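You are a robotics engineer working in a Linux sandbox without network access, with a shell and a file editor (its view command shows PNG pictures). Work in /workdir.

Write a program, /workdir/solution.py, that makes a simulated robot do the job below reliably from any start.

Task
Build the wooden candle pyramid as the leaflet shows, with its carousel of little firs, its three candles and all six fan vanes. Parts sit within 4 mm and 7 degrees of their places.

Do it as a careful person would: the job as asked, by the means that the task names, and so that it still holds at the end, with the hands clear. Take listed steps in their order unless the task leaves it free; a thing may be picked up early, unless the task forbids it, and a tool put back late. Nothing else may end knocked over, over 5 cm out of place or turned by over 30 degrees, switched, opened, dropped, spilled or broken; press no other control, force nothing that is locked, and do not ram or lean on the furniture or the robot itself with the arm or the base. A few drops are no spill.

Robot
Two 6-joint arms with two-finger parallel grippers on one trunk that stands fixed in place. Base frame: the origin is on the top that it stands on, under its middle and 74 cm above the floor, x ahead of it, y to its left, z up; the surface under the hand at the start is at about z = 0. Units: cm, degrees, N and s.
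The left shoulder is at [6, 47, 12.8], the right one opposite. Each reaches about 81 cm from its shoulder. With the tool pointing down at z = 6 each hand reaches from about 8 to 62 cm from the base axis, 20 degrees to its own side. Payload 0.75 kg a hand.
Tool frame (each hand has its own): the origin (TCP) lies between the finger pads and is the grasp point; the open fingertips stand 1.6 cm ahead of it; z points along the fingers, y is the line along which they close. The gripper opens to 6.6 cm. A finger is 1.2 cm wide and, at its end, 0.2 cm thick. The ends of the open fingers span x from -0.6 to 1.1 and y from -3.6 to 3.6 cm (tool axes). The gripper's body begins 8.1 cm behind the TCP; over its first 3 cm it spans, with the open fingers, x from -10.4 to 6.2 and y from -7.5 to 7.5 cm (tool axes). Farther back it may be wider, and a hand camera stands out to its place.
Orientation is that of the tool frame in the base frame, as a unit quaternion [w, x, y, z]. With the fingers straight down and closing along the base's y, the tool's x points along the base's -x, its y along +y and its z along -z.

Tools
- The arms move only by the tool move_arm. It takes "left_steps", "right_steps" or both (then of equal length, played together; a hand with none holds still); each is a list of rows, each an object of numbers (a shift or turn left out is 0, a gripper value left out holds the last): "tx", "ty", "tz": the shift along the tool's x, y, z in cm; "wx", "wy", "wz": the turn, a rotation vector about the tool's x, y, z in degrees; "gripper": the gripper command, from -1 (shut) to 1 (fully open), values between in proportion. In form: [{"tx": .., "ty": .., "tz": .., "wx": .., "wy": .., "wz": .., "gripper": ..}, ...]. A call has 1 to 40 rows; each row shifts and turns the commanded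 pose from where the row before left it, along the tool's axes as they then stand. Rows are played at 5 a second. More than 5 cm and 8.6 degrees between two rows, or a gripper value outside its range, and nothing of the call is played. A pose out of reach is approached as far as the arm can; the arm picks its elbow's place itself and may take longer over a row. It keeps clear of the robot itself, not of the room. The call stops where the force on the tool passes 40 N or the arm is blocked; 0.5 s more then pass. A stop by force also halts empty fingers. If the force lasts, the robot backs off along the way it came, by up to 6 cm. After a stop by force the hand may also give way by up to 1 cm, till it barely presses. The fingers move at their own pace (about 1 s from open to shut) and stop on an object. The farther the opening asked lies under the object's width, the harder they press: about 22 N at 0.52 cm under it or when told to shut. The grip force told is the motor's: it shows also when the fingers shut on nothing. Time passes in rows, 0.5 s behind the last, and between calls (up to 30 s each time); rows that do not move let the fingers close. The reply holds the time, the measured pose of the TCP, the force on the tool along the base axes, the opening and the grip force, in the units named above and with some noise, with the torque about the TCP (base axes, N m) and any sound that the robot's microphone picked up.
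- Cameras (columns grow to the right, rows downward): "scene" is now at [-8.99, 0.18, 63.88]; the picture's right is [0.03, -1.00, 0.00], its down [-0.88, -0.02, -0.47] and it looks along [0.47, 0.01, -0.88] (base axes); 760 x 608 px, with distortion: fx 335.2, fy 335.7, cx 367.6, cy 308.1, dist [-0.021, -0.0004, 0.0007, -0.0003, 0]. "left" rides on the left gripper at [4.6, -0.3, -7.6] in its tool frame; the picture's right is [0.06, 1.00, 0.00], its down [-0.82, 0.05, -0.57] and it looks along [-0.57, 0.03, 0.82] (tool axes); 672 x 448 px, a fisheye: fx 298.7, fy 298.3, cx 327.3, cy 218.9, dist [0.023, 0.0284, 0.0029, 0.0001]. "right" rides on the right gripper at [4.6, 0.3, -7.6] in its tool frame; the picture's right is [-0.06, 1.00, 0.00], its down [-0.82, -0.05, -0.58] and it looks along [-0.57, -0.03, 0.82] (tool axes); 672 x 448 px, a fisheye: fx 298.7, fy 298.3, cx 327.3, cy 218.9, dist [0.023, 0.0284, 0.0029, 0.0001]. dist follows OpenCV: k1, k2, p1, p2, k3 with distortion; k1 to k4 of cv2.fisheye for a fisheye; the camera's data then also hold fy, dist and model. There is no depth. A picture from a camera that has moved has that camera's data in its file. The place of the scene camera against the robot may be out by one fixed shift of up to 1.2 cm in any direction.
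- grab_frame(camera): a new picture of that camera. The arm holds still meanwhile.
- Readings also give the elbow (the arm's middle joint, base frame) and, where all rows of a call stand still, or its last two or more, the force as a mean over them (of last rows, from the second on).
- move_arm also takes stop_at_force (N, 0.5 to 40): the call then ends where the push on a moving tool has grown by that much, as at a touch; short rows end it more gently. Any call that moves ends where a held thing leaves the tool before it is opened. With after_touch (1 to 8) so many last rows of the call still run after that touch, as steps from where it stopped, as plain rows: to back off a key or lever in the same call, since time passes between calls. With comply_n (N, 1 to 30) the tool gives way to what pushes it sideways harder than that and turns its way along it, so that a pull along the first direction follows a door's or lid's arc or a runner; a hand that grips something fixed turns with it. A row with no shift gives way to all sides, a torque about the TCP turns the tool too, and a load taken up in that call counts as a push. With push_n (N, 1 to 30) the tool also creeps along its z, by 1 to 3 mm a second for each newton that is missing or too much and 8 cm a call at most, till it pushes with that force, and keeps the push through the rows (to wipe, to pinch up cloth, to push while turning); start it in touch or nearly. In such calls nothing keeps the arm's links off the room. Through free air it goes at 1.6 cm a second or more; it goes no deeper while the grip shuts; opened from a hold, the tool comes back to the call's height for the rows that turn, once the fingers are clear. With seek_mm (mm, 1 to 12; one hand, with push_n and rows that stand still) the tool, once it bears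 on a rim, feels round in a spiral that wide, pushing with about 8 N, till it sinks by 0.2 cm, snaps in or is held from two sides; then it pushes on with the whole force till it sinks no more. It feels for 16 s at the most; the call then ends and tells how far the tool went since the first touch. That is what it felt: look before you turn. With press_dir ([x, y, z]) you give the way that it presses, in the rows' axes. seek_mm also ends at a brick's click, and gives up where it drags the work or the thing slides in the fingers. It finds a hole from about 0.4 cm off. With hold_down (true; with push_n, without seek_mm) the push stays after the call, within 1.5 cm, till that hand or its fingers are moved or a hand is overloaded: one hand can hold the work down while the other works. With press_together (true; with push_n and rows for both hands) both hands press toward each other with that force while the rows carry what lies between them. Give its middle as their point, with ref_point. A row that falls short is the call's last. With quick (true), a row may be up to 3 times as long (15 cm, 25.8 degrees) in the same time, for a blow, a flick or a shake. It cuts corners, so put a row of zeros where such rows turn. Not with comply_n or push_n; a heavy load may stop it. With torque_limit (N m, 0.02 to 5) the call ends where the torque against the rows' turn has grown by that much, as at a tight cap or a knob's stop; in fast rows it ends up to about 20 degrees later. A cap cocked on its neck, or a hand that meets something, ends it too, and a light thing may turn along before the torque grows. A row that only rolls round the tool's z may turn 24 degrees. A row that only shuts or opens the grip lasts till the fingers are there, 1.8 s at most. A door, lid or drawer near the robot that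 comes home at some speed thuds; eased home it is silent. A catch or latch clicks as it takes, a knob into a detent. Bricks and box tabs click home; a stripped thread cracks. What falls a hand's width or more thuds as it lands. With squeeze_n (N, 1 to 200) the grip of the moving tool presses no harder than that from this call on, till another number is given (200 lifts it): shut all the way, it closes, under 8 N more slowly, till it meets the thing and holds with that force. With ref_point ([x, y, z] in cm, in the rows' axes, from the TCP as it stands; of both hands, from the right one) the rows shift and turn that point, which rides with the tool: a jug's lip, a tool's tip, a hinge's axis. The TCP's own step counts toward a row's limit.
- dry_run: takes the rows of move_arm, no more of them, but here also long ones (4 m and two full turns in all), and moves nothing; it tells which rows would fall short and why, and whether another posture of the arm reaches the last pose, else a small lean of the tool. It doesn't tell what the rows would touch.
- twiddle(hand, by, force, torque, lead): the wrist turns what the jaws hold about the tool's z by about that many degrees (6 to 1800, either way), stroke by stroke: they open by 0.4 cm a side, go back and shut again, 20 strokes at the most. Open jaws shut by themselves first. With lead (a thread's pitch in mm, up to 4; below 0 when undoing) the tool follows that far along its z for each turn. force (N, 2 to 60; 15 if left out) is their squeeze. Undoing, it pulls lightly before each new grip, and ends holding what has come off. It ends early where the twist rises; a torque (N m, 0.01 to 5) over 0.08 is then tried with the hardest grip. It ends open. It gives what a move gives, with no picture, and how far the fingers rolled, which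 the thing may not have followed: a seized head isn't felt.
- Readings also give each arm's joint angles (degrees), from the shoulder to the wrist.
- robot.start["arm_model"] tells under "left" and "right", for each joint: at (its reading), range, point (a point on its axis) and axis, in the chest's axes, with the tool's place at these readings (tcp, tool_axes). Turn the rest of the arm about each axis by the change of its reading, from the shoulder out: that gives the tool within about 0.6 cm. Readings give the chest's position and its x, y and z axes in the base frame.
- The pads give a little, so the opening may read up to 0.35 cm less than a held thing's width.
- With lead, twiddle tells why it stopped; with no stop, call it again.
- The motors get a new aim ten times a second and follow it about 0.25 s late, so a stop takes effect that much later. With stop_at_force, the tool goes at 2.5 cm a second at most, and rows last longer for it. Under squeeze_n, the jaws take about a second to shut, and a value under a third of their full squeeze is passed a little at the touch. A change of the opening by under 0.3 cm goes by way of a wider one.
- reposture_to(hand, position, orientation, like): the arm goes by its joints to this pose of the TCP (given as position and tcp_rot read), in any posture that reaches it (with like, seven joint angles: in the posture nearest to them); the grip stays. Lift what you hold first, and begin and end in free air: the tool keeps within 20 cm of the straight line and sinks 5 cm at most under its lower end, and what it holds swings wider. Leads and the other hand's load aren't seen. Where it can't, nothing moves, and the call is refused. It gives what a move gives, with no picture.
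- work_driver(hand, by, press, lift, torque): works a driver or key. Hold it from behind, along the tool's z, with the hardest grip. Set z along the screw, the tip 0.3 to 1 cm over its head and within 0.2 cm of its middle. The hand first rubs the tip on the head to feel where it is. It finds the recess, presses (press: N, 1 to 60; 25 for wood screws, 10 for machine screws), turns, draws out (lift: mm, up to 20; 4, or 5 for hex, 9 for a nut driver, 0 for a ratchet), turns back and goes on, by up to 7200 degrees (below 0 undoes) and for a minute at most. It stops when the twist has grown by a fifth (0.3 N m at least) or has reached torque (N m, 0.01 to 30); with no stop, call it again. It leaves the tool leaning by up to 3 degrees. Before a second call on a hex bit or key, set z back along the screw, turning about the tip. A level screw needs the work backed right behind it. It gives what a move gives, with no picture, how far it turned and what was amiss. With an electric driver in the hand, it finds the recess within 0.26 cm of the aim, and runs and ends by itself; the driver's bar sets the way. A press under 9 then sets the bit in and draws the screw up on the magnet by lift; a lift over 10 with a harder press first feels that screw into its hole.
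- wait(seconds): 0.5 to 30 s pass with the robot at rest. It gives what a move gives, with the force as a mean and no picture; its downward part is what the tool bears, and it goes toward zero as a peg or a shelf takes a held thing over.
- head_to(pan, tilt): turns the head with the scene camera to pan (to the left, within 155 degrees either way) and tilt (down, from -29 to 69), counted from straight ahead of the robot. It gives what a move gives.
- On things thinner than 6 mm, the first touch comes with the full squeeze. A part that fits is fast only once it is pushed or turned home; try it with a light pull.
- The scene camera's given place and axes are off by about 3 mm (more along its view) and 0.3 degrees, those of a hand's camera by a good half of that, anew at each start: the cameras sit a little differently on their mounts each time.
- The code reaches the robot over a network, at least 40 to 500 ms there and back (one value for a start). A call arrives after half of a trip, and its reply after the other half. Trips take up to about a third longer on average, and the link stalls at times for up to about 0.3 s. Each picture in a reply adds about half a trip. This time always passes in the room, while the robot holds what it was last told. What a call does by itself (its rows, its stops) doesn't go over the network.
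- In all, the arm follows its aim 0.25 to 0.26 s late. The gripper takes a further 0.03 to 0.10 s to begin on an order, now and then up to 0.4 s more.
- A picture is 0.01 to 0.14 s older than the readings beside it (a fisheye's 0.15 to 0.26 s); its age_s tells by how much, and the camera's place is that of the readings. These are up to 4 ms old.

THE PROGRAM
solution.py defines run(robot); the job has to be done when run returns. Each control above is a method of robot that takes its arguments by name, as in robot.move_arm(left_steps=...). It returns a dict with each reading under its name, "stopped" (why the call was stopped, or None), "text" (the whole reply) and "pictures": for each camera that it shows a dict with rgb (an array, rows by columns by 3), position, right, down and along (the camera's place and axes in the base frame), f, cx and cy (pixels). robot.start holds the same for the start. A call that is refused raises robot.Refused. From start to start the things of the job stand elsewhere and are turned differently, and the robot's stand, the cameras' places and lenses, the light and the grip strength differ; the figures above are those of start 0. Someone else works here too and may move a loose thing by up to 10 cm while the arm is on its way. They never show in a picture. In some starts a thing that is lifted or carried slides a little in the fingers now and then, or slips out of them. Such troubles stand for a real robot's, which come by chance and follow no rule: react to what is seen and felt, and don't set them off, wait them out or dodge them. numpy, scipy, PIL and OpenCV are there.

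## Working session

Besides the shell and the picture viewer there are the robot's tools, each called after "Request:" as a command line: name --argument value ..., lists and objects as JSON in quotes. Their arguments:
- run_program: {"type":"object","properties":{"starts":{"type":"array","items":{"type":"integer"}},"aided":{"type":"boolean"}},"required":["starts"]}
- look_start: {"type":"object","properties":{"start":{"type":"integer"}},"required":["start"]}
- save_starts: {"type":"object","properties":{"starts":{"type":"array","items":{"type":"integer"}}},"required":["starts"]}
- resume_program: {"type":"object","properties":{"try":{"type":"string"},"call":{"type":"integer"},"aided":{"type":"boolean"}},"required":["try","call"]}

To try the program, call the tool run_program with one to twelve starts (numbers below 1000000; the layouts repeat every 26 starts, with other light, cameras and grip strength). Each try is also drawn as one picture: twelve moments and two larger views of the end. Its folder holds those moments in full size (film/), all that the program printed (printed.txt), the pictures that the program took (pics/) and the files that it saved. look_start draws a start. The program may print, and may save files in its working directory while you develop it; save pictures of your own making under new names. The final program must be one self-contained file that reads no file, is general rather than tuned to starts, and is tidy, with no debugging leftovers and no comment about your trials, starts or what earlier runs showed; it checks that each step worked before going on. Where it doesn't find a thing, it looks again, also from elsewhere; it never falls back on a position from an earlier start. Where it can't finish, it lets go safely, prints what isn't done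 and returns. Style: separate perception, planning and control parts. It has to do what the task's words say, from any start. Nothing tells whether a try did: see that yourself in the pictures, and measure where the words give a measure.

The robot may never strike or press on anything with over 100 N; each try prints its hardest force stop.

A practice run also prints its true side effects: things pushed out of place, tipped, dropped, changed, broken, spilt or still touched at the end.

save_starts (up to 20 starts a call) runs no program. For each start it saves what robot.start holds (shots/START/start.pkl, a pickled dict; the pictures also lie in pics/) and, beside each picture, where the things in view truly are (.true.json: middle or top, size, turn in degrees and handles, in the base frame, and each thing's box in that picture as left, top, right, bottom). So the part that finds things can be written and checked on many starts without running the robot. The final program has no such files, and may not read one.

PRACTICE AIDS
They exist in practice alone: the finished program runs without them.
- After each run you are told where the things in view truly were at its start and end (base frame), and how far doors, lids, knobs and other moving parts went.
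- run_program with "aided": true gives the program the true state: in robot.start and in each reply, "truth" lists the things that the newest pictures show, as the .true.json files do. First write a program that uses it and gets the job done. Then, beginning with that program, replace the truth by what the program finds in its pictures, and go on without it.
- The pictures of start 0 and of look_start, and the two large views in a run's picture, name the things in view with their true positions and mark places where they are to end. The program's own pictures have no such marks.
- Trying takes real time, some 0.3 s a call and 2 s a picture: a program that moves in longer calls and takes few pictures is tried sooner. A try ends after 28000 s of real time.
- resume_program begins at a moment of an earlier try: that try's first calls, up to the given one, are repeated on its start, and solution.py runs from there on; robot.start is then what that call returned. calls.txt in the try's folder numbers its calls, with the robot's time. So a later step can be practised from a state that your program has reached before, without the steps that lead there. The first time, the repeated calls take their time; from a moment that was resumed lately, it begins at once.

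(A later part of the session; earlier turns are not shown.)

Request:
run_program --starts '[384,385,386,387,388,389,390,391,392,393,394,395]'

```text
start 384: the program ran to its end; ended at 1154 s after 544 calls; force stops 0; side effects: none; picture: runs/028_start384/film.png
truly, at the start (base frame, cm): pyramid base middle [40.4, 6.1, 1.8], turned -176.0 degrees; spindle middle [41.4, -10.6, 9.4], turned -90.0 degrees; carousel disc middle [18.1, -21.9, 1.4], turned -12.0 degrees; three-armed yoke middle [46.1, -25.7, 1.4], turned 90.0 degrees; fan hub middle [32.8, -23.3, 2.4], turned 116.0 degrees; little fir middle [16.3, 4.6, 2.7], turned 17.0 degrees; pillar middle [25.4, -10.5, 7.4], turned -90.0 degrees; pyramid candle middle [40.5, 21.5, 3.9], turned -90.0 degrees; little fir middle [43.3, 44.8, 2.7], turned -93.0 degrees; pillar middle [30.7, -10.5, 7.4], turned -90.0 degrees; pyramid candle middle [45.8, 21.5, 3.9], turned -90.0 degrees; little fir middle [19.3, 43.2, 2.7], turned -147.0 degrees; pillar middle [36.0, -10.5, 7.4], turned -90.0 degrees; pyramid candle middle [51.1, 21.5, 3.9], turned -90.0 degrees; fan vane middle [11.1, 18.6, 0.7], turned 108.0 degrees; fan vane middle [12.2, 32.1, 0.7], turned 136.0 degrees
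truly, at the end (base frame, cm): pyramid base middle [40.5, 6.1, 1.8], turned -176.0 degrees; spindle middle [40.5, 6.1, 9.2], turned -162.0 degrees; carousel disc middle [40.5, 6.2, 4.8], turned 38.0 degrees; three-armed yoke middle [39.1, 6.9, 12.9], turned 64.0 degrees; fan hub middle [40.5, 6.1, 18.4], turned 34.0 degrees; little fir middle [42.5, 3.7, 6.6], turned -7.0 degrees; pillar middle [34.6, 9.0, 6.8], turned -136.0 degrees; pyramid candle middle [48.0, 2.5, 5.3], turned -147.0 degrees; little fir middle [41.7, 9.1, 6.6], turned -85.0 degrees; pillar middle [46.0, 9.8, 6.8], turned -144.0 degrees; pyramid candle middle [39.9, 14.4, 5.3], turned -167.0 degrees; little fir middle [37.4, 5.7, 6.6], turned 89.0 degrees; pillar middle [41.0, -0.4, 6.8], turned -168.0 degrees; pyramid candle middle [33.7, 1.5, 5.3], turned -5.0 degrees; fan vane middle [40.0, 12.7, 18.4], turned 94.0 degrees; fan vane middle [46.5, 3.3, 18.4], turned -26.0 degrees
The pyramid is built.

start 385: the program ran to its end; ended at 1105 s after 516 calls; force stops 0; side effects: none; picture: runs/028_start385/film.png
truly, at the start (base frame, cm): pyramid base middle [33.8, 5.5, 1.8], turned -90.0 degrees; spindle middle [37.9, -8.9, 9.4], turned -85.0 degrees; carousel disc middle [10.0, -15.8, 1.4], turned -137.0 degrees; three-armed yoke middle [39.5, -22.9, 1.4], turned -82.0 degrees; fan hub middle [54.2, -21.4, 2.4], turned 5.0 degrees; little fir middle [19.7, 1.1, 2.7], turned 47.0 degrees; pillar middle [21.8, -10.1, 7.4], turned -85.0 degrees; pyramid candle middle [40.1, 19.5, 3.9], turned -88.0 degrees; little fir middle [47.8, 4.9, 2.7], turned -16.0 degrees; pillar middle [27.1, -9.6, 7.4], turned -85.0 degrees; pyramid candle middle [45.4, 19.6, 3.9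], turned -88.0 degrees; little fir middle [59.1, 36.1, 2.7], turned -162.0 degrees; pillar middle [32.4, -9.2, 7.4], turned -85.0 degrees; pyramid candle middle [50.7, 19.8, 3.9], turned -88.0 degrees; fan vane middle [24.5, 35.4, 2.6], turned 90.0 degrees; fan vane middle [14.3, 11.2, 0.7], turned -110.0 degrees
truly, at the end (base frame, cm): pyramid base middle [33.9, 5.5, 1.8], turned -90.0 degrees; spindle middle [33.9, 5.5, 9.2], turned -160.0 degrees; carousel disc middle [33.9, 5.6, 4.8], turned -83.0 degrees; three-armed yoke middle [33.1, 7.0, 12.9], turned 30.0 degrees; fan hub middle [33.9, 5.5, 18.4], turned -29.0 degrees; little fir middle [35.7, 3.0, 6.6], turned 132.0 degrees; pillar middle [30.6, 11.3, 6.8], turned -71.0 degrees; pyramid candle middle [38.0, -1.7, 5.3], turned -111.0 degrees; little fir middle [35.1, 8.5, 6.6], turned 1.0 degrees; pillar middle [40.5, 5.5, 6.8], turned -150.0 degrees; pyramid candle middle [38.0, 12.7, 5.3], turned 150.0 degrees; little fir middle [30.7, 5.2, 6.6], turned -98.0 degrees; pillar middle [30.6, -0.2, 6.8], turned -103.0 degrees; pyramid candle middle [25.6, 5.5, 5.3], turned -9.0 degrees; fan vane middle [33.7, 12.2, 18.4], turned 91.0 degrees; fan vane middle [28.2, 2.1, 18.4], turned -149.0 degrees
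The pyramid is built.

start 386: the program ran to its end; ended at 1742 s after 710 calls; force stops 0; side effects: none; picture: runs/028_start386/film.png
truly, at the start (base frame, cm): pyramid base middle [33.8, 6.5, 1.8], turned -88.0 degrees; spindle middle [41.9, -10.2, 9.4], turned -92.0 degrees; carousel disc middle [23.1, -23.9, 1.4], turned -132.0 degrees; three-armed yoke middle [44.8, -22.0, 1.4], turned -94.0 degrees; fan hub middle [48.6, -10.0, 2.4], turned -89.0 degrees; little fir middle [20.1, -7.4, 2.7], turned -100.0 degrees; pillar middle [25.8, -9.6, 7.4], turned -92.0 degrees; pyramid candle middle [40.4, 21.5, 3.9], turned -90.0 degrees; little fir middle [48.9, 7.5, 2.7], turned 0.0 degrees; pillar middle [31.1, -9.8, 7.4], turned -92.0 degrees; pyramid candle middle [45.7, 21.5, 3.9], turned -90.0 degrees; little fir middle [39.4, 44.7, 2.7], turned 61.0 degrees; pillar middle [36.4, -9.9, 7.4], turned -92.0 degrees; pyramid candle middle [51.0, 21.5, 3.9], turned -90.0 degrees; fan vane middle [24.5, 35.4, 2.6], turned 90.0 degrees; fan vane middle [13.1, 24.1, 0.7], turned -115.0 degrees
truly, at the end (base frame, cm): pyramid base middle [33.9, 6.5, 1.8], turned -88.0 degrees; spindle middle [33.9, 6.4, 9.2], turned -165.0 degrees; carousel disc middle [33.9, 6.5, 4.8], turned -83.0 degrees; three-armed yoke middle [33.1, 7.8, 12.9], turned 32.0 degrees; fan hub middle [33.8, 6.3, 18.4], turned -149.0 degrees; little fir middle [35.8, 3.9, 6.6], turned 25.0 degrees; pyramid candle middle [25.7, 6.2, 5.3], turned -38.0 degrees; little fir middle [35.1, 9.4, 6.6], turned -61.0 degrees; pillar middle [30.4, 12.1, 6.8], turned -135.0 degrees; pyramid candle middle [38.3, -0.6, 5.3], turned -128.0 degrees; little fir middle [30.8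, 6.1, 6.6], turned -172.0 degrees; pillar middle [30.8, 0.6, 6.8], turned 145.0 degrees; pyramid candle middle [37.8, 13.8, 5.3], turned -157.0 degrees; fan vane middle [51.4, 46.4, 1.1], turned 24.0 degrees; fan vane middle [33.9, -0.3, 18.1], turned -89.0 degrees; fan vane middle [33.7, 12.9, 18.7], turned 91.0 degrees
Setback: stopped in row 9 (left hand): the held thing left the tool; the commanded pose is now the measured one
Setback: the vane does not go in
Setback: the vane is far from where it was meant to be
Setback: the vane is far from where it was meant to be
Setback: the vane is far from where it was meant to be
Not fitted: 1 x vane

start 387: the program ran to its end; ended at 1085 s after 484 calls; force stops 0; side effects: none; picture: runs/028_start387/film.png
truly, at the start (base frame, cm): pyramid base middle [17.9, 7.5, 1.8], turned -84.0 degrees; spindle middle [30.6, -8.3, 9.4], turned -87.0 degrees; carousel disc middle [16.1, -23.2, 1.4], turned 18.0 degrees; three-armed yoke middle [31.9, -22.3, 1.4], turned -103.0 degrees; fan hub middle [34.6, 14.3, 2.4], turned 8.0 degrees; little fir middle [22.1, 44.1, 2.7], turned -159.0 degrees; pillar middle [14.5, -9.0, 7.4], turned -87.0 degrees; pyramid candle middle [35.4, 21.5, 3.9], turned -90.0 degrees; little fir middle [39.0, -1.8, 2.7], turned 127.0 degrees; pillar middle [19.8, -8.7, 7.4], turned -87.0 degrees; pyramid candle middle [40.7, 21.5, 3.9], turned -90.0 degrees; little fir middle [52.1, 30.9, 2.7], turned -158.0 degrees; pillar middle [25.1, -8.5, 7.4], turned -87.0 degrees; pyramid candle middle [46.0, 21.5, 3.9], turned -90.0 degrees; fan vane middle [17.6, 33.3, 2.6], turned 93.0 degrees; fan vane middle [22.9, 33.6, 2.6], turned 93.0 degrees
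truly, at the end (base frame, cm): pyramid base middle [17.9, 7.5, 1.8], turned -84.0 degrees; spindle middle [17.9, 7.5, 9.2], turned -144.0 degrees; carousel disc middle [17.9, 7.5, 4.8], turned 23.0 degrees; three-armed yoke middle [17.0, 8.8, 12.9], turned 37.0 degrees; fan hub middle [17.9, 7.6, 18.4], turned -92.0 degrees; little fir middle [19.8, 10.0, 6.6], turned -21.0 degrees; pillar middle [15.3, 1.5, 6.8], turned -121.0 degrees; pyramid candle middle [21.2, 15.1, 5.3], turned -166.0 degrees; pillar middle [14.0, 12.8, 6.8], turned 4.0 degrees; pyramid candle middle [22.8, 0.8, 5.3], turned 126.0 degrees; little fir middle [14.8, 7.9, 6.6], turned -119.0 degrees; pillar middle [24.5, 8.3, 6.8], turned -105.0 degrees; pyramid candle middle [9.7, 6.5, 5.3], turned -43.0 degrees; fan vane middle [12.1, 4.4, 18.4], turned -152.0 degrees; fan vane middle [17.7, 0.9, 18.4], turned -92.0 degrees; fan vane middle [12.3, 11.1, 18.4], turned 148.0 degrees
The pyramid is built.

start 388: the program ran to its end; ended at 2584 s after 867 calls; force stops 0; side effects: none; picture: runs/028_start388/film.png
truly, at the start (base frame, cm): pyramid base middle [33.6, 9.5, 1.8], turned -90.0 degrees; spindle middle [38.2, -3.9, 9.4], turned -84.0 degrees; carousel disc middle [16.1, -19.3, 1.4], turned -144.0 degrees; three-armed yoke middle [33.8, -16.7, 1.4], turned 173.0 degrees; fan hub middle [49.7, -2.6, 2.4], turned -92.0 degrees; little fir middle [11.4, 21.9, 0.9], turned -97.0 degrees; pillar middle [22.2, -5.3, 7.4], turned -84.0 degrees; pyramid candle middle [40.1, 27.2, 3.9], turned -89.0 degrees; little fir middle [48.0, 8.0, 2.7], turned -7.0 degrees; pillar middle [27.5, -4.8, 7.4], turned -84.0 degrees; pyramid candle middle [45.4, 27.3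, 3.9], turned -89.0 degrees; little fir middle [18.8, 21.7, 1.0], turned -32.0 degrees; pillar middle [32.7, -4.3, 7.4], turned -84.0 degrees; pyramid candle middle [50.7, 27.4, 3.9], turned -89.0 degrees; fan vane middle [24.5, 40.4, 2.6], turned 90.0 degrees; fan vane middle [7.9, 26.9, 1.2], turned 73.0 degrees
truly, at the end (base frame, cm): pyramid base middle [33.6, 9.5, 1.8], turned -90.0 degrees; spindle middle [33.6, 9.5, 9.2], turned -141.0 degrees; carousel disc middle [33.7, 9.5, 4.8], turned -90.0 degrees; three-armed yoke middle [35.3, 9.6, 12.9], turned -90.0 degrees; fan hub middle [49.7, -2.6, 2.4], turned -92.0 degrees; little fir middle [35.2, 12.3, 6.6], turned 7.0 degrees; pillar middle [40.2, 9.6, 6.8], turned 150.0 degrees; pyramid candle middle [37.8, 2.4, 5.3], turned -74.0 degrees; little fir middle [35.3, 6.8, 6.6], turned 59.0 degrees; pillar middle [30.4, 3.8, 6.8], turned -60.0 degrees; pyramid candle middle [45.3, 27.3, 3.9], turned -89.0 degrees; little fir middle [30.5, 9.5, 6.6], turned 73.0 degrees; pillar middle [30.3, 15.2, 6.8], turned 32.0 degrees; pyramid candle middle [50.6, 27.4, 3.9], turned -89.0 degrees; fan vane middle [24.5, 40.4, 2.6], turned 90.0 degrees; fan vane middle [7.9, 26.9, 1.2], turned 73.0 degrees
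Setback: the candle is not where it was
Setback: the candle is not where it was
Setback: the candle is not where it was
Setback: the candle is not where it was
Setback: the fingers missed the candle
Setback: the fingers missed the candle
Setback: the fingers missed the candle
Setback: the fingers missed the candle
Setback: the fingers missed the candle
Setback: the fingers missed the candle
Setback: the candle cannot be taken as it lies
Setback: the fingers missed the candle
Setback: the candle is not where it was
Not fitted: 2 x candle, 1 x hub, 6 x vane

start 389: the program ran to its end; ended at 965 s after 519 calls; force stops 0; side effects: none; picture: runs/028_start389/film.png
truly, at the start (base frame, cm): pyramid base middle [30.5, 12.7, 1.8], turned -88.0 degrees; spindle middle [35.1, -2.3, 9.4], turned -86.0 degrees; carousel disc middle [23.9, -16.2, 1.4], turned -79.0 degrees; three-armed yoke middle [44.6, -18.5, 1.4], turned -110.0 degrees; fan hub middle [41.6, -3.7, 2.4], turned -89.0 degrees; little fir middle [16.2, 26.3, 0.9], turned 78.0 degrees; pillar middle [19.0, -3.2, 7.4], turned -86.0 degrees; pyramid candle middle [38.8, 27.6, 3.9], turned -89.0 degrees; little fir middle [45.3, 22.6, 2.7], turned 12.0 degrees; pillar middle [24.3, -2.9, 7.4], turned -86.0 degrees; pyramid candle middle [44.1, 27.7, 3.9], turned -89.0 degrees; little fir middle [51.1, 20.0, 2.7], turned -130.0 degrees; pillar middle [29.6, -2.5, 7.4], turned -86.0 degrees; pyramid candle middle [49.4, 27.8, 3.9], turned -89.0 degrees; fan vane middle [21.1, 47.9, 0.7], turned -146.0 degrees; fan vane middle [49.1, 11.0, 0.7], turned -102.0 degrees
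truly, at the end (base frame, cm): pyramid base middle [30.6, 12.6, 1.8], turned -88.0 degrees; spindle middle [30.5, 12.7, 9.2], turned -137.0 degrees; carousel disc middle [30.6, 12.6, 4.8], turned 146.0 degrees; three-armed yoke middle [32.2, 12.7, 12.9], turned -88.0 degrees; fan hub middle [30.5, 12.7, 18.4], turned -90.0 degrees; little fir middle [27.4, 12.9, 6.6], turned -71.0 degrees; pillar middle [27.0, 18.2, 6.8], turned 144.0 degrees; pyramid candle middle [35.0, 5.6, 5.3], turned -8.0 degrees; little fir middle [31.9, 9.8, 6.6], turned 7.0 degrees; pillar middle [27.5, 6.8, 6.8], turned -79.0 degrees; pyramid candle middle [22.3, 12.3, 5.3], turned 34.0 degrees; little fir middle [32.4, 15.2, 6.6], turned 85.0 degrees; pillar middle [37.2, 12.9, 6.8], turned -168.0 degrees; pyramid candle middle [34.4, 19.9, 5.3], turned 152.0 degrees; fan vane middle [24.8, 16.0, 18.4], turned 150.0 degrees; fan vane middle [36.3, 16.0, 18.4], turned 30.0 degrees
The pyramid is built.

start 390: the program ran to its end; ended at 1102 s after 581 calls; force stops 0; side effects: none; picture: runs/028_start390/film.png
truly, at the start (base frame, cm): pyramid base middle [33.8, 5.5, 1.8], turned -90.0 degrees; spindle middle [40.2, -8.5, 9.4], turned -92.0 degrees; carousel disc middle [21.5, -26.5, 1.4], turned 58.0 degrees; three-armed yoke middle [54.8, -25.0, 1.4], turned 1.0 degrees; fan hub middle [35.4, -16.6, 2.4], turned -5.0 degrees; little fir middle [18.6, 20.8, 2.7], turned -80.0 degrees; pillar middle [24.1, -7.9, 7.4], turned -92.0 degrees; pyramid candle middle [40.4, 21.5, 3.9], turned -90.0 degrees; little fir middle [47.9, 17.3, 2.7], turned 69.0 degrees; pillar middle [29.4, -8.1, 7.4], turned -92.0 degrees; pyramid candle middle [45.7, 21.5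, 3.9], turned -90.0 degrees; little fir middle [47.6, 0.9, 2.7], turned -24.0 degrees; pillar middle [34.7, -8.2, 7.4], turned -92.0 degrees; pyramid candle middle [51.0, 21.5, 3.9], turned -90.0 degrees; fan vane middle [22.5, 41.3, 0.7], turned -32.0 degrees; fan vane middle [13.6, -8.6, 0.7], turned -103.0 degrees
truly, at the end (base frame, cm): pyramid base middle [33.9, 5.6, 1.8], turned -90.0 degrees; spindle middle [34.0, 5.6, 9.2], turned -161.0 degrees; carousel disc middle [33.9, 5.6, 4.8], turned -95.0 degrees; three-armed yoke middle [33.1, 7.1, 12.9], turned 30.0 degrees; fan hub middle [33.9, 5.6, 18.4], turned -26.0 degrees; little fir middle [30.7, 6.0, 6.6], turned -134.0 degrees; pillar middle [30.6, 11.4, 6.8], turned -73.0 degrees; pyramid candle middle [38.1, -1.6, 5.3], turned -132.0 degrees; little fir middle [35.8, 8.2, 6.6], turned -89.0 degrees; pyramid candle middle [38.1, 12.8, 5.3], turned -171.0 degrees; little fir middle [35.2, 2.8, 6.6], turned 37.0 degrees; pillar middle [30.6, -0.1, 6.8], turned -101.0 degrees; pyramid candle middle [25.7, 5.6, 5.3], turned -50.0 degrees; fan vane middle [28.4, 1.9, 18.4], turned -146.0 degrees; fan vane middle [39.5, 9.3, 18.4], turned 34.0 degrees; fan vane middle [34.4, -1.0, 18.4], turned -86.0 degrees
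Setback: a vane is not in its place
Setback: stopped in row 9 (left hand): the held thing left the tool; the commanded pose is now the measured one
Setback: the fingers missed the vane
The pyramid is built.

start 391: the program ran to its end; ended at 998 s after 511 calls; force stops 0; side effects: none; picture: runs/028_start391/film.png
truly, at the start (base frame, cm): pyramid base middle [32.5, 5.4, 1.8], turned -89.0 degrees; spindle middle [42.7, -12.7, 9.4], turned -90.0 degrees; carousel disc middle [16.7, -19.3, 1.4], turned 103.0 degrees; three-armed yoke middle [45.1, -25.4, 1.4], turned -106.0 degrees; fan hub middle [48.6, -2.6, 2.4], turned 3.0 degrees; little fir middle [50.7, 7.4, 2.7], turned 23.0 degrees; pillar middle [26.6, -12.5, 7.4], turned -90.0 degrees; pyramid candle middle [39.5, 19.6, 3.9], turned -94.0 degrees; little fir middle [17.0, 36.5, 2.7], turned 127.0 degrees; pillar middle [31.9, -12.5, 7.4], turned -90.0 degrees; pyramid candle middle [44.8, 19.2, 3.9], turned -94.0 degrees; little fir middle [18.1, 0.2, 2.7], turned -130.0 degrees; pillar middle [37.2, -12.5, 7.4], turned -90.0 degrees; pyramid candle middle [50.1, 18.8, 3.9], turned -94.0 degrees; fan vane middle [16.3, 26.4, 0.7], turned -94.0 degrees; fan vane middle [11.4, 9.5, 0.7], turned -93.0 degrees
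truly, at the end (base frame, cm): pyramid base middle [32.5, 5.4, 1.8], turned -89.0 degrees; spindle middle [32.5, 5.3, 9.2], turned -141.0 degrees; carousel disc middle [32.5, 5.4, 4.8], turned 140.0 degrees; three-armed yoke middle [31.7, 6.8, 12.9], turned 31.0 degrees; fan hub middle [32.5, 5.4, 18.4], turned 27.0 degrees; little fir middle [29.4, 5.9, 6.6], turned 61.0 degrees; pillar middle [29.1, 11.0, 6.8], turned -73.0 degrees; pyramid candle middle [24.3, 5.2, 5.3], turned -10.0 degrees; little fir middle [34.6, 7.8, 6.6], turned -133.0 degrees; pyramid candle middle [36.5, 12.6, 5.3], turned 161.0 degrees; little fir middle [33.6, 2.4, 6.6], turned -160.0 degrees; pillar middle [29.3, -0.4, 6.8], turned -109.0 degrees; pyramid candle middle [36.9, -1.7, 5.3], turned 160.0 degrees; fan vane middle [32.2, -1.2, 18.4], turned -93.0 degrees; fan vane middle [38.4, 8.4, 18.4], turned 27.0 degrees; fan vane middle [26.6, 2.3, 18.4], turned -153.0 degrees
The pyramid is built.

start 392: the program ran to its end; ended at 1083 s after 528 calls; force stops 0; side effects: none; picture: runs/028_start392/film.png
truly, at the start (base frame, cm): pyramid base middle [36.7, 6.3, 1.8], turned -90.0 degrees; spindle middle [34.3, -13.2, 9.4], turned -95.0 degrees; carousel disc middle [22.4, -22.1, 1.4], turned -177.0 degrees; three-armed yoke middle [48.3, -25.8, 1.4], turned -86.0 degrees; fan hub middle [42.9, -11.7, 2.4], turned -68.0 degrees; little fir middle [19.0, 42.9, 2.7], turned -9.0 degrees; pillar middle [18.3, -11.5, 7.4], turned -95.0 degrees; pyramid candle middle [39.1, 21.7, 3.9], turned -90.0 degrees; little fir middle [18.4, 34.4, 2.7], turned 166.0 degrees; pillar middle [23.5, -12.0, 7.4], turned -95.0 degrees; pyramid candle middle [44.4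, 21.7, 3.9], turned -90.0 degrees; little fir middle [16.7, 17.6, 2.7], turned -55.0 degrees; pillar middle [28.8, -12.5, 7.4], turned -95.0 degrees; pyramid candle middle [49.7, 21.7, 3.9], turned -90.0 degrees; fan vane middle [15.5, 5.9, 0.7], turned -141.0 degrees; fan vane middle [29.8, 35.4, 2.6], turned 90.0 degrees
truly, at the end (base frame, cm): pyramid base middle [36.7, 6.2, 1.8], turned -91.0 degrees; spindle middle [36.8, 6.2, 9.2], turned -165.0 degrees; carousel disc middle [36.7, 6.2, 4.8], turned 139.0 degrees; three-armed yoke middle [38.4, 6.2, 12.9], turned -91.0 degrees; fan hub middle [36.7, 6.2, 18.4], turned -147.0 degrees; little fir middle [38.9, 8.6, 6.6], turned 45.0 degrees; pillar middle [33.5, 11.9, 6.8], turned -122.0 degrees; pyramid candle middle [40.8, -1.0, 5.3], turned -21.0 degrees; little fir middle [33.7, 6.8, 6.6], turned 82.0 degrees; pillar middle [33.4, 0.5, 6.8], turned -122.0 degrees; pyramid candle middle [28.5, 6.3, 5.3], turned -101.0 degrees; little fir middle [37.8, 3.2, 6.6], turned -85.0 degrees; pillar middle [43.4, 6.1, 6.8], turned -171.0 degrees; pyramid candle middle [41.0, 13.3, 5.3], turned 169.0 degrees; fan vane middle [36.4, 12.8, 18.3], turned 93.0 degrees; fan vane middle [31.2, 2.6, 18.4], turned -147.0 degrees
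Setback: stopped in row 9 (right hand): the held thing left the tool; the commanded pose is now the measured one
Setback: the vane is far from where it was meant to be
The pyramid is built.

start 393: the program ran to its end; ended at 909 s after 478 calls; force stops 0; side effects: none; picture: runs/028_start393/film.png
truly, at the start (base frame, cm): pyramid base middle [36.1, 5.6, 1.8], turned -95.0 degrees; spindle middle [37.2, -12.4, 9.4], turned -91.0 degrees; carousel disc middle [32.2, -23.4, 1.4], turned -151.0 degrees; three-armed yoke middle [49.1, -26.4, 1.4], turned 180.0 degrees; fan hub middle [44.3, -10.8, 2.4], turned -77.0 degrees; little fir middle [15.2, 1.8, 2.7], turned 118.0 degrees; pillar middle [21.2, -12.1, 7.4], turned -91.0 degrees; pyramid candle middle [34.6, 22.4, 3.9], turned -86.0 degrees; little fir middle [37.4, 44.6, 2.7], turned 150.0 degrees; pillar middle [26.5, -12.1, 7.4], turned -91.0 degrees; pyramid candle middle [39.8, 22.8, 3.9], turned -86.0 degrees; little fir middle [17.3, 10.1, 2.7], turned -5.0 degrees; pillar middle [31.8, -12.2, 7.4], turned -91.0 degrees; pyramid candle middle [45.1, 23.2, 3.9], turned -86.0 degrees; fan vane middle [3.9, 22.9, 0.7], turned 92.0 degrees; fan vane middle [22.5, 47.2, 0.7], turned -165.0 degrees
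truly, at the end (base frame, cm): pyramid base middle [36.1, 5.6, 1.8], turned -95.0 degrees; spindle middle [36.1, 5.7, 9.2], turned -142.0 degrees; carousel disc middle [36.2, 5.6, 4.8], turned 153.0 degrees; three-armed yoke middle [37.8, 5.5, 12.9], turned -96.0 degrees; fan hub middle [36.1, 5.7, 18.4], turned -32.0 degrees; little fir middle [37.9, 3.0, 6.6], turned 37.0 degrees; pillar middle [33.4, 11.6, 6.8], turned -67.0 degrees; pyramid candle middle [27.9, 6.4, 5.3], turned -116.0 degrees; little fir middle [37.7, 8.5, 6.6], turned 176.0 degrees; pillar middle [42.8, 5.0, 6.8], turned -173.0 degrees; pyramid candle middle [41.0, 12.4, 5.3], turned 175.0 degrees; little fir middle [33.0, 5.5, 6.6], turned -77.0 degrees; pillar middle [32.3, 0.3, 6.8], turned -126.0 degrees; pyramid candle middle [39.6, -1.9, 5.3], turned -6.0 degrees; fan vane middle [30.4, 9.2, 18.3], turned 148.0 degrees; fan vane middle [41.7, 2.2, 18.4], turned -31.0 degrees
The pyramid is built.

start 394: the program ran to its end; ended at 966 s after 505 calls; force stops 1, the hardest at 40 N; side effects: none; picture: runs/028_start394/film.png
truly, at the start (base frame, cm): pyramid base middle [29.2, 7.1, 1.8], turned 92.0 degrees; spindle middle [39.9, -9.3, 9.4], turned -85.0 degrees; carousel disc middle [22.1, -25.0, 1.4], turned 139.0 degrees; three-armed yoke middle [44.5, -23.9, 1.4], turned 82.0 degrees; fan hub middle [47.7, -10.3, 2.4], turned -172.0 degrees; little fir middle [15.0, -3.2, 2.7], turned 85.0 degrees; pillar middle [23.8, -10.6, 7.4], turned -85.0 degrees; pyramid candle middle [39.0, 21.9, 3.9], turned -87.0 degrees; little fir middle [15.3, 20.6, 2.7], turned -13.0 degrees; pillar middle [29.1, -10.1, 7.4], turned -85.0 degrees; pyramid candle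 middle [44.3, 22.2, 3.9], turned -87.0 degrees; little fir middle [50.3, 12.7, 2.7], turned -110.0 degrees; pillar middle [34.4, -9.7, 7.4], turned -85.0 degrees; pyramid candle middle [49.6, 22.5, 3.9], turned -87.0 degrees; fan vane middle [24.5, 35.4, 2.6], turned 90.0 degrees; fan vane middle [4.6, 28.0, 0.7], turned -118.0 degrees
truly, at the end (base frame, cm): pyramid base middle [29.3, 7.1, 1.8], turned 92.0 degrees; spindle middle [29.3, 7.0, 9.2], turned -142.0 degrees; carousel disc middle [29.2, 7.1, 4.8], turned -85.0 degrees; three-armed yoke middle [30.1, 5.7, 12.9], turned -149.0 degrees; fan hub middle [29.2, 7.1, 18.4], turned 150.0 degrees; little fir middle [26.1, 6.8, 6.6], turned 178.0 degrees; pillar middle [32.8, 1.4, 6.8], turned -18.0 degrees; pyramid candle middle [24.9, 14.1, 5.3], turned -178.0 degrees; little fir middle [31.1, 4.5, 6.6], turned 28.0 degrees; pillar middle [32.4, 12.9, 6.8], turned -88.0 degrees; pyramid candle middle [37.6, 7.3, 5.3], turned 176.0 degrees; little fir middle [30.6, 9.9, 6.6], turned 106.0 degrees; pillar middle [22.7, 6.9, 6.8], turned 162.0 degrees; pyramid candle middle [25.3, -0.3, 5.3], turned -59.0 degrees; fan vane middle [35.0, 10.3, 18.4], turned 30.0 degrees; fan vane middle [35.0, 3.7, 18.4], turned -30.0 degrees
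Setback: stopped in row 1 (left hand): the force on the tool passed its limit at 40 N (the readings are from after the stop); the commanded pose is now the measured one
Setback: the vane is not where it was
The pyramid is built.

start 395: the program ran to its end; ended at 1117 s after 505 calls; force stops 0; side effects: none; picture: runs/028_start395/film.png
truly, at the start (base frame, cm): pyramid base middle [40.7, 5.7, 1.8], turned 178.0 degrees; spindle middle [31.6, -12.5, 9.4], turned -100.0 degrees; carousel disc middle [25.6, -23.4, 1.4], turned 179.0 degrees; three-armed yoke middle [44.4, -24.1, 1.4], turned -94.0 degrees; fan hub middle [47.2, -10.3, 2.4], turned -93.0 degrees; little fir middle [14.8, 1.0, 2.7], turned 108.0 degrees; pillar middle [15.8, -9.7, 7.4], turned -100.0 degrees; pyramid candle middle [40.5, 21.5, 3.9], turned -90.0 degrees; little fir middle [20.0, 18.0, 2.7], turned 174.0 degrees; pillar middle [21.0, -10.6, 7.4], turned -100.0 degrees; pyramid candle middle [45.8, 21.5, 3.9], turned -90.0 degrees; little fir middle [50.9, 44.9, 2.7], turned 50.0 degrees; pillar middle [26.2, -11.4, 7.4], turned -100.0 degrees; pyramid candle middle [51.1, 21.5, 3.9], turned -90.0 degrees; fan vane middle [20.4, 42.4, 0.7], turned 149.0 degrees; fan vane middle [66.3, 38.2, 0.7], turned 66.0 degrees
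truly, at the end (base frame, cm): pyramid base middle [40.7, 5.7, 1.8], turned 178.0 degrees; spindle middle [40.7, 5.8, 9.2], turned -166.0 degrees; carousel disc middle [40.8, 5.7, 4.8], turned 31.0 degrees; three-armed yoke middle [40.7, 4.1, 12.9], turned 178.0 degrees; fan hub middle [40.8, 5.8, 18.4], turned -149.0 degrees; little fir middle [37.6, 5.7, 6.6], turned -38.0 degrees; pillar middle [35.1, 9.2, 6.8], turned -75.0 degrees; pyramid candle middle [33.5, 1.8, 5.3], turned -23.0 degrees; little fir middle [42.4, 3.0, 6.6], turned -167.0 degrees; pillar middle [46.6, 8.9, 6.8], turned 167.0 degrees; pyramid candle middle [41.0, 14.0, 5.3], turned 167.0 degrees; little fir middle [42.3, 8.5, 6.6], turned 82.0 degrees; pillar middle [40.5, -0.9, 6.8], turned -162.0 degrees; pyramid candle middle [47.8, 1.4, 5.3], turned -80.0 degrees; fan vane middle [40.9, -0.8, 18.4], turned -89.0 degrees; fan vane middle [35.0, 9.1, 18.4], turned 151.0 degrees
Setback: the vane is far from where it was meant to be
The pyramid is built.
```

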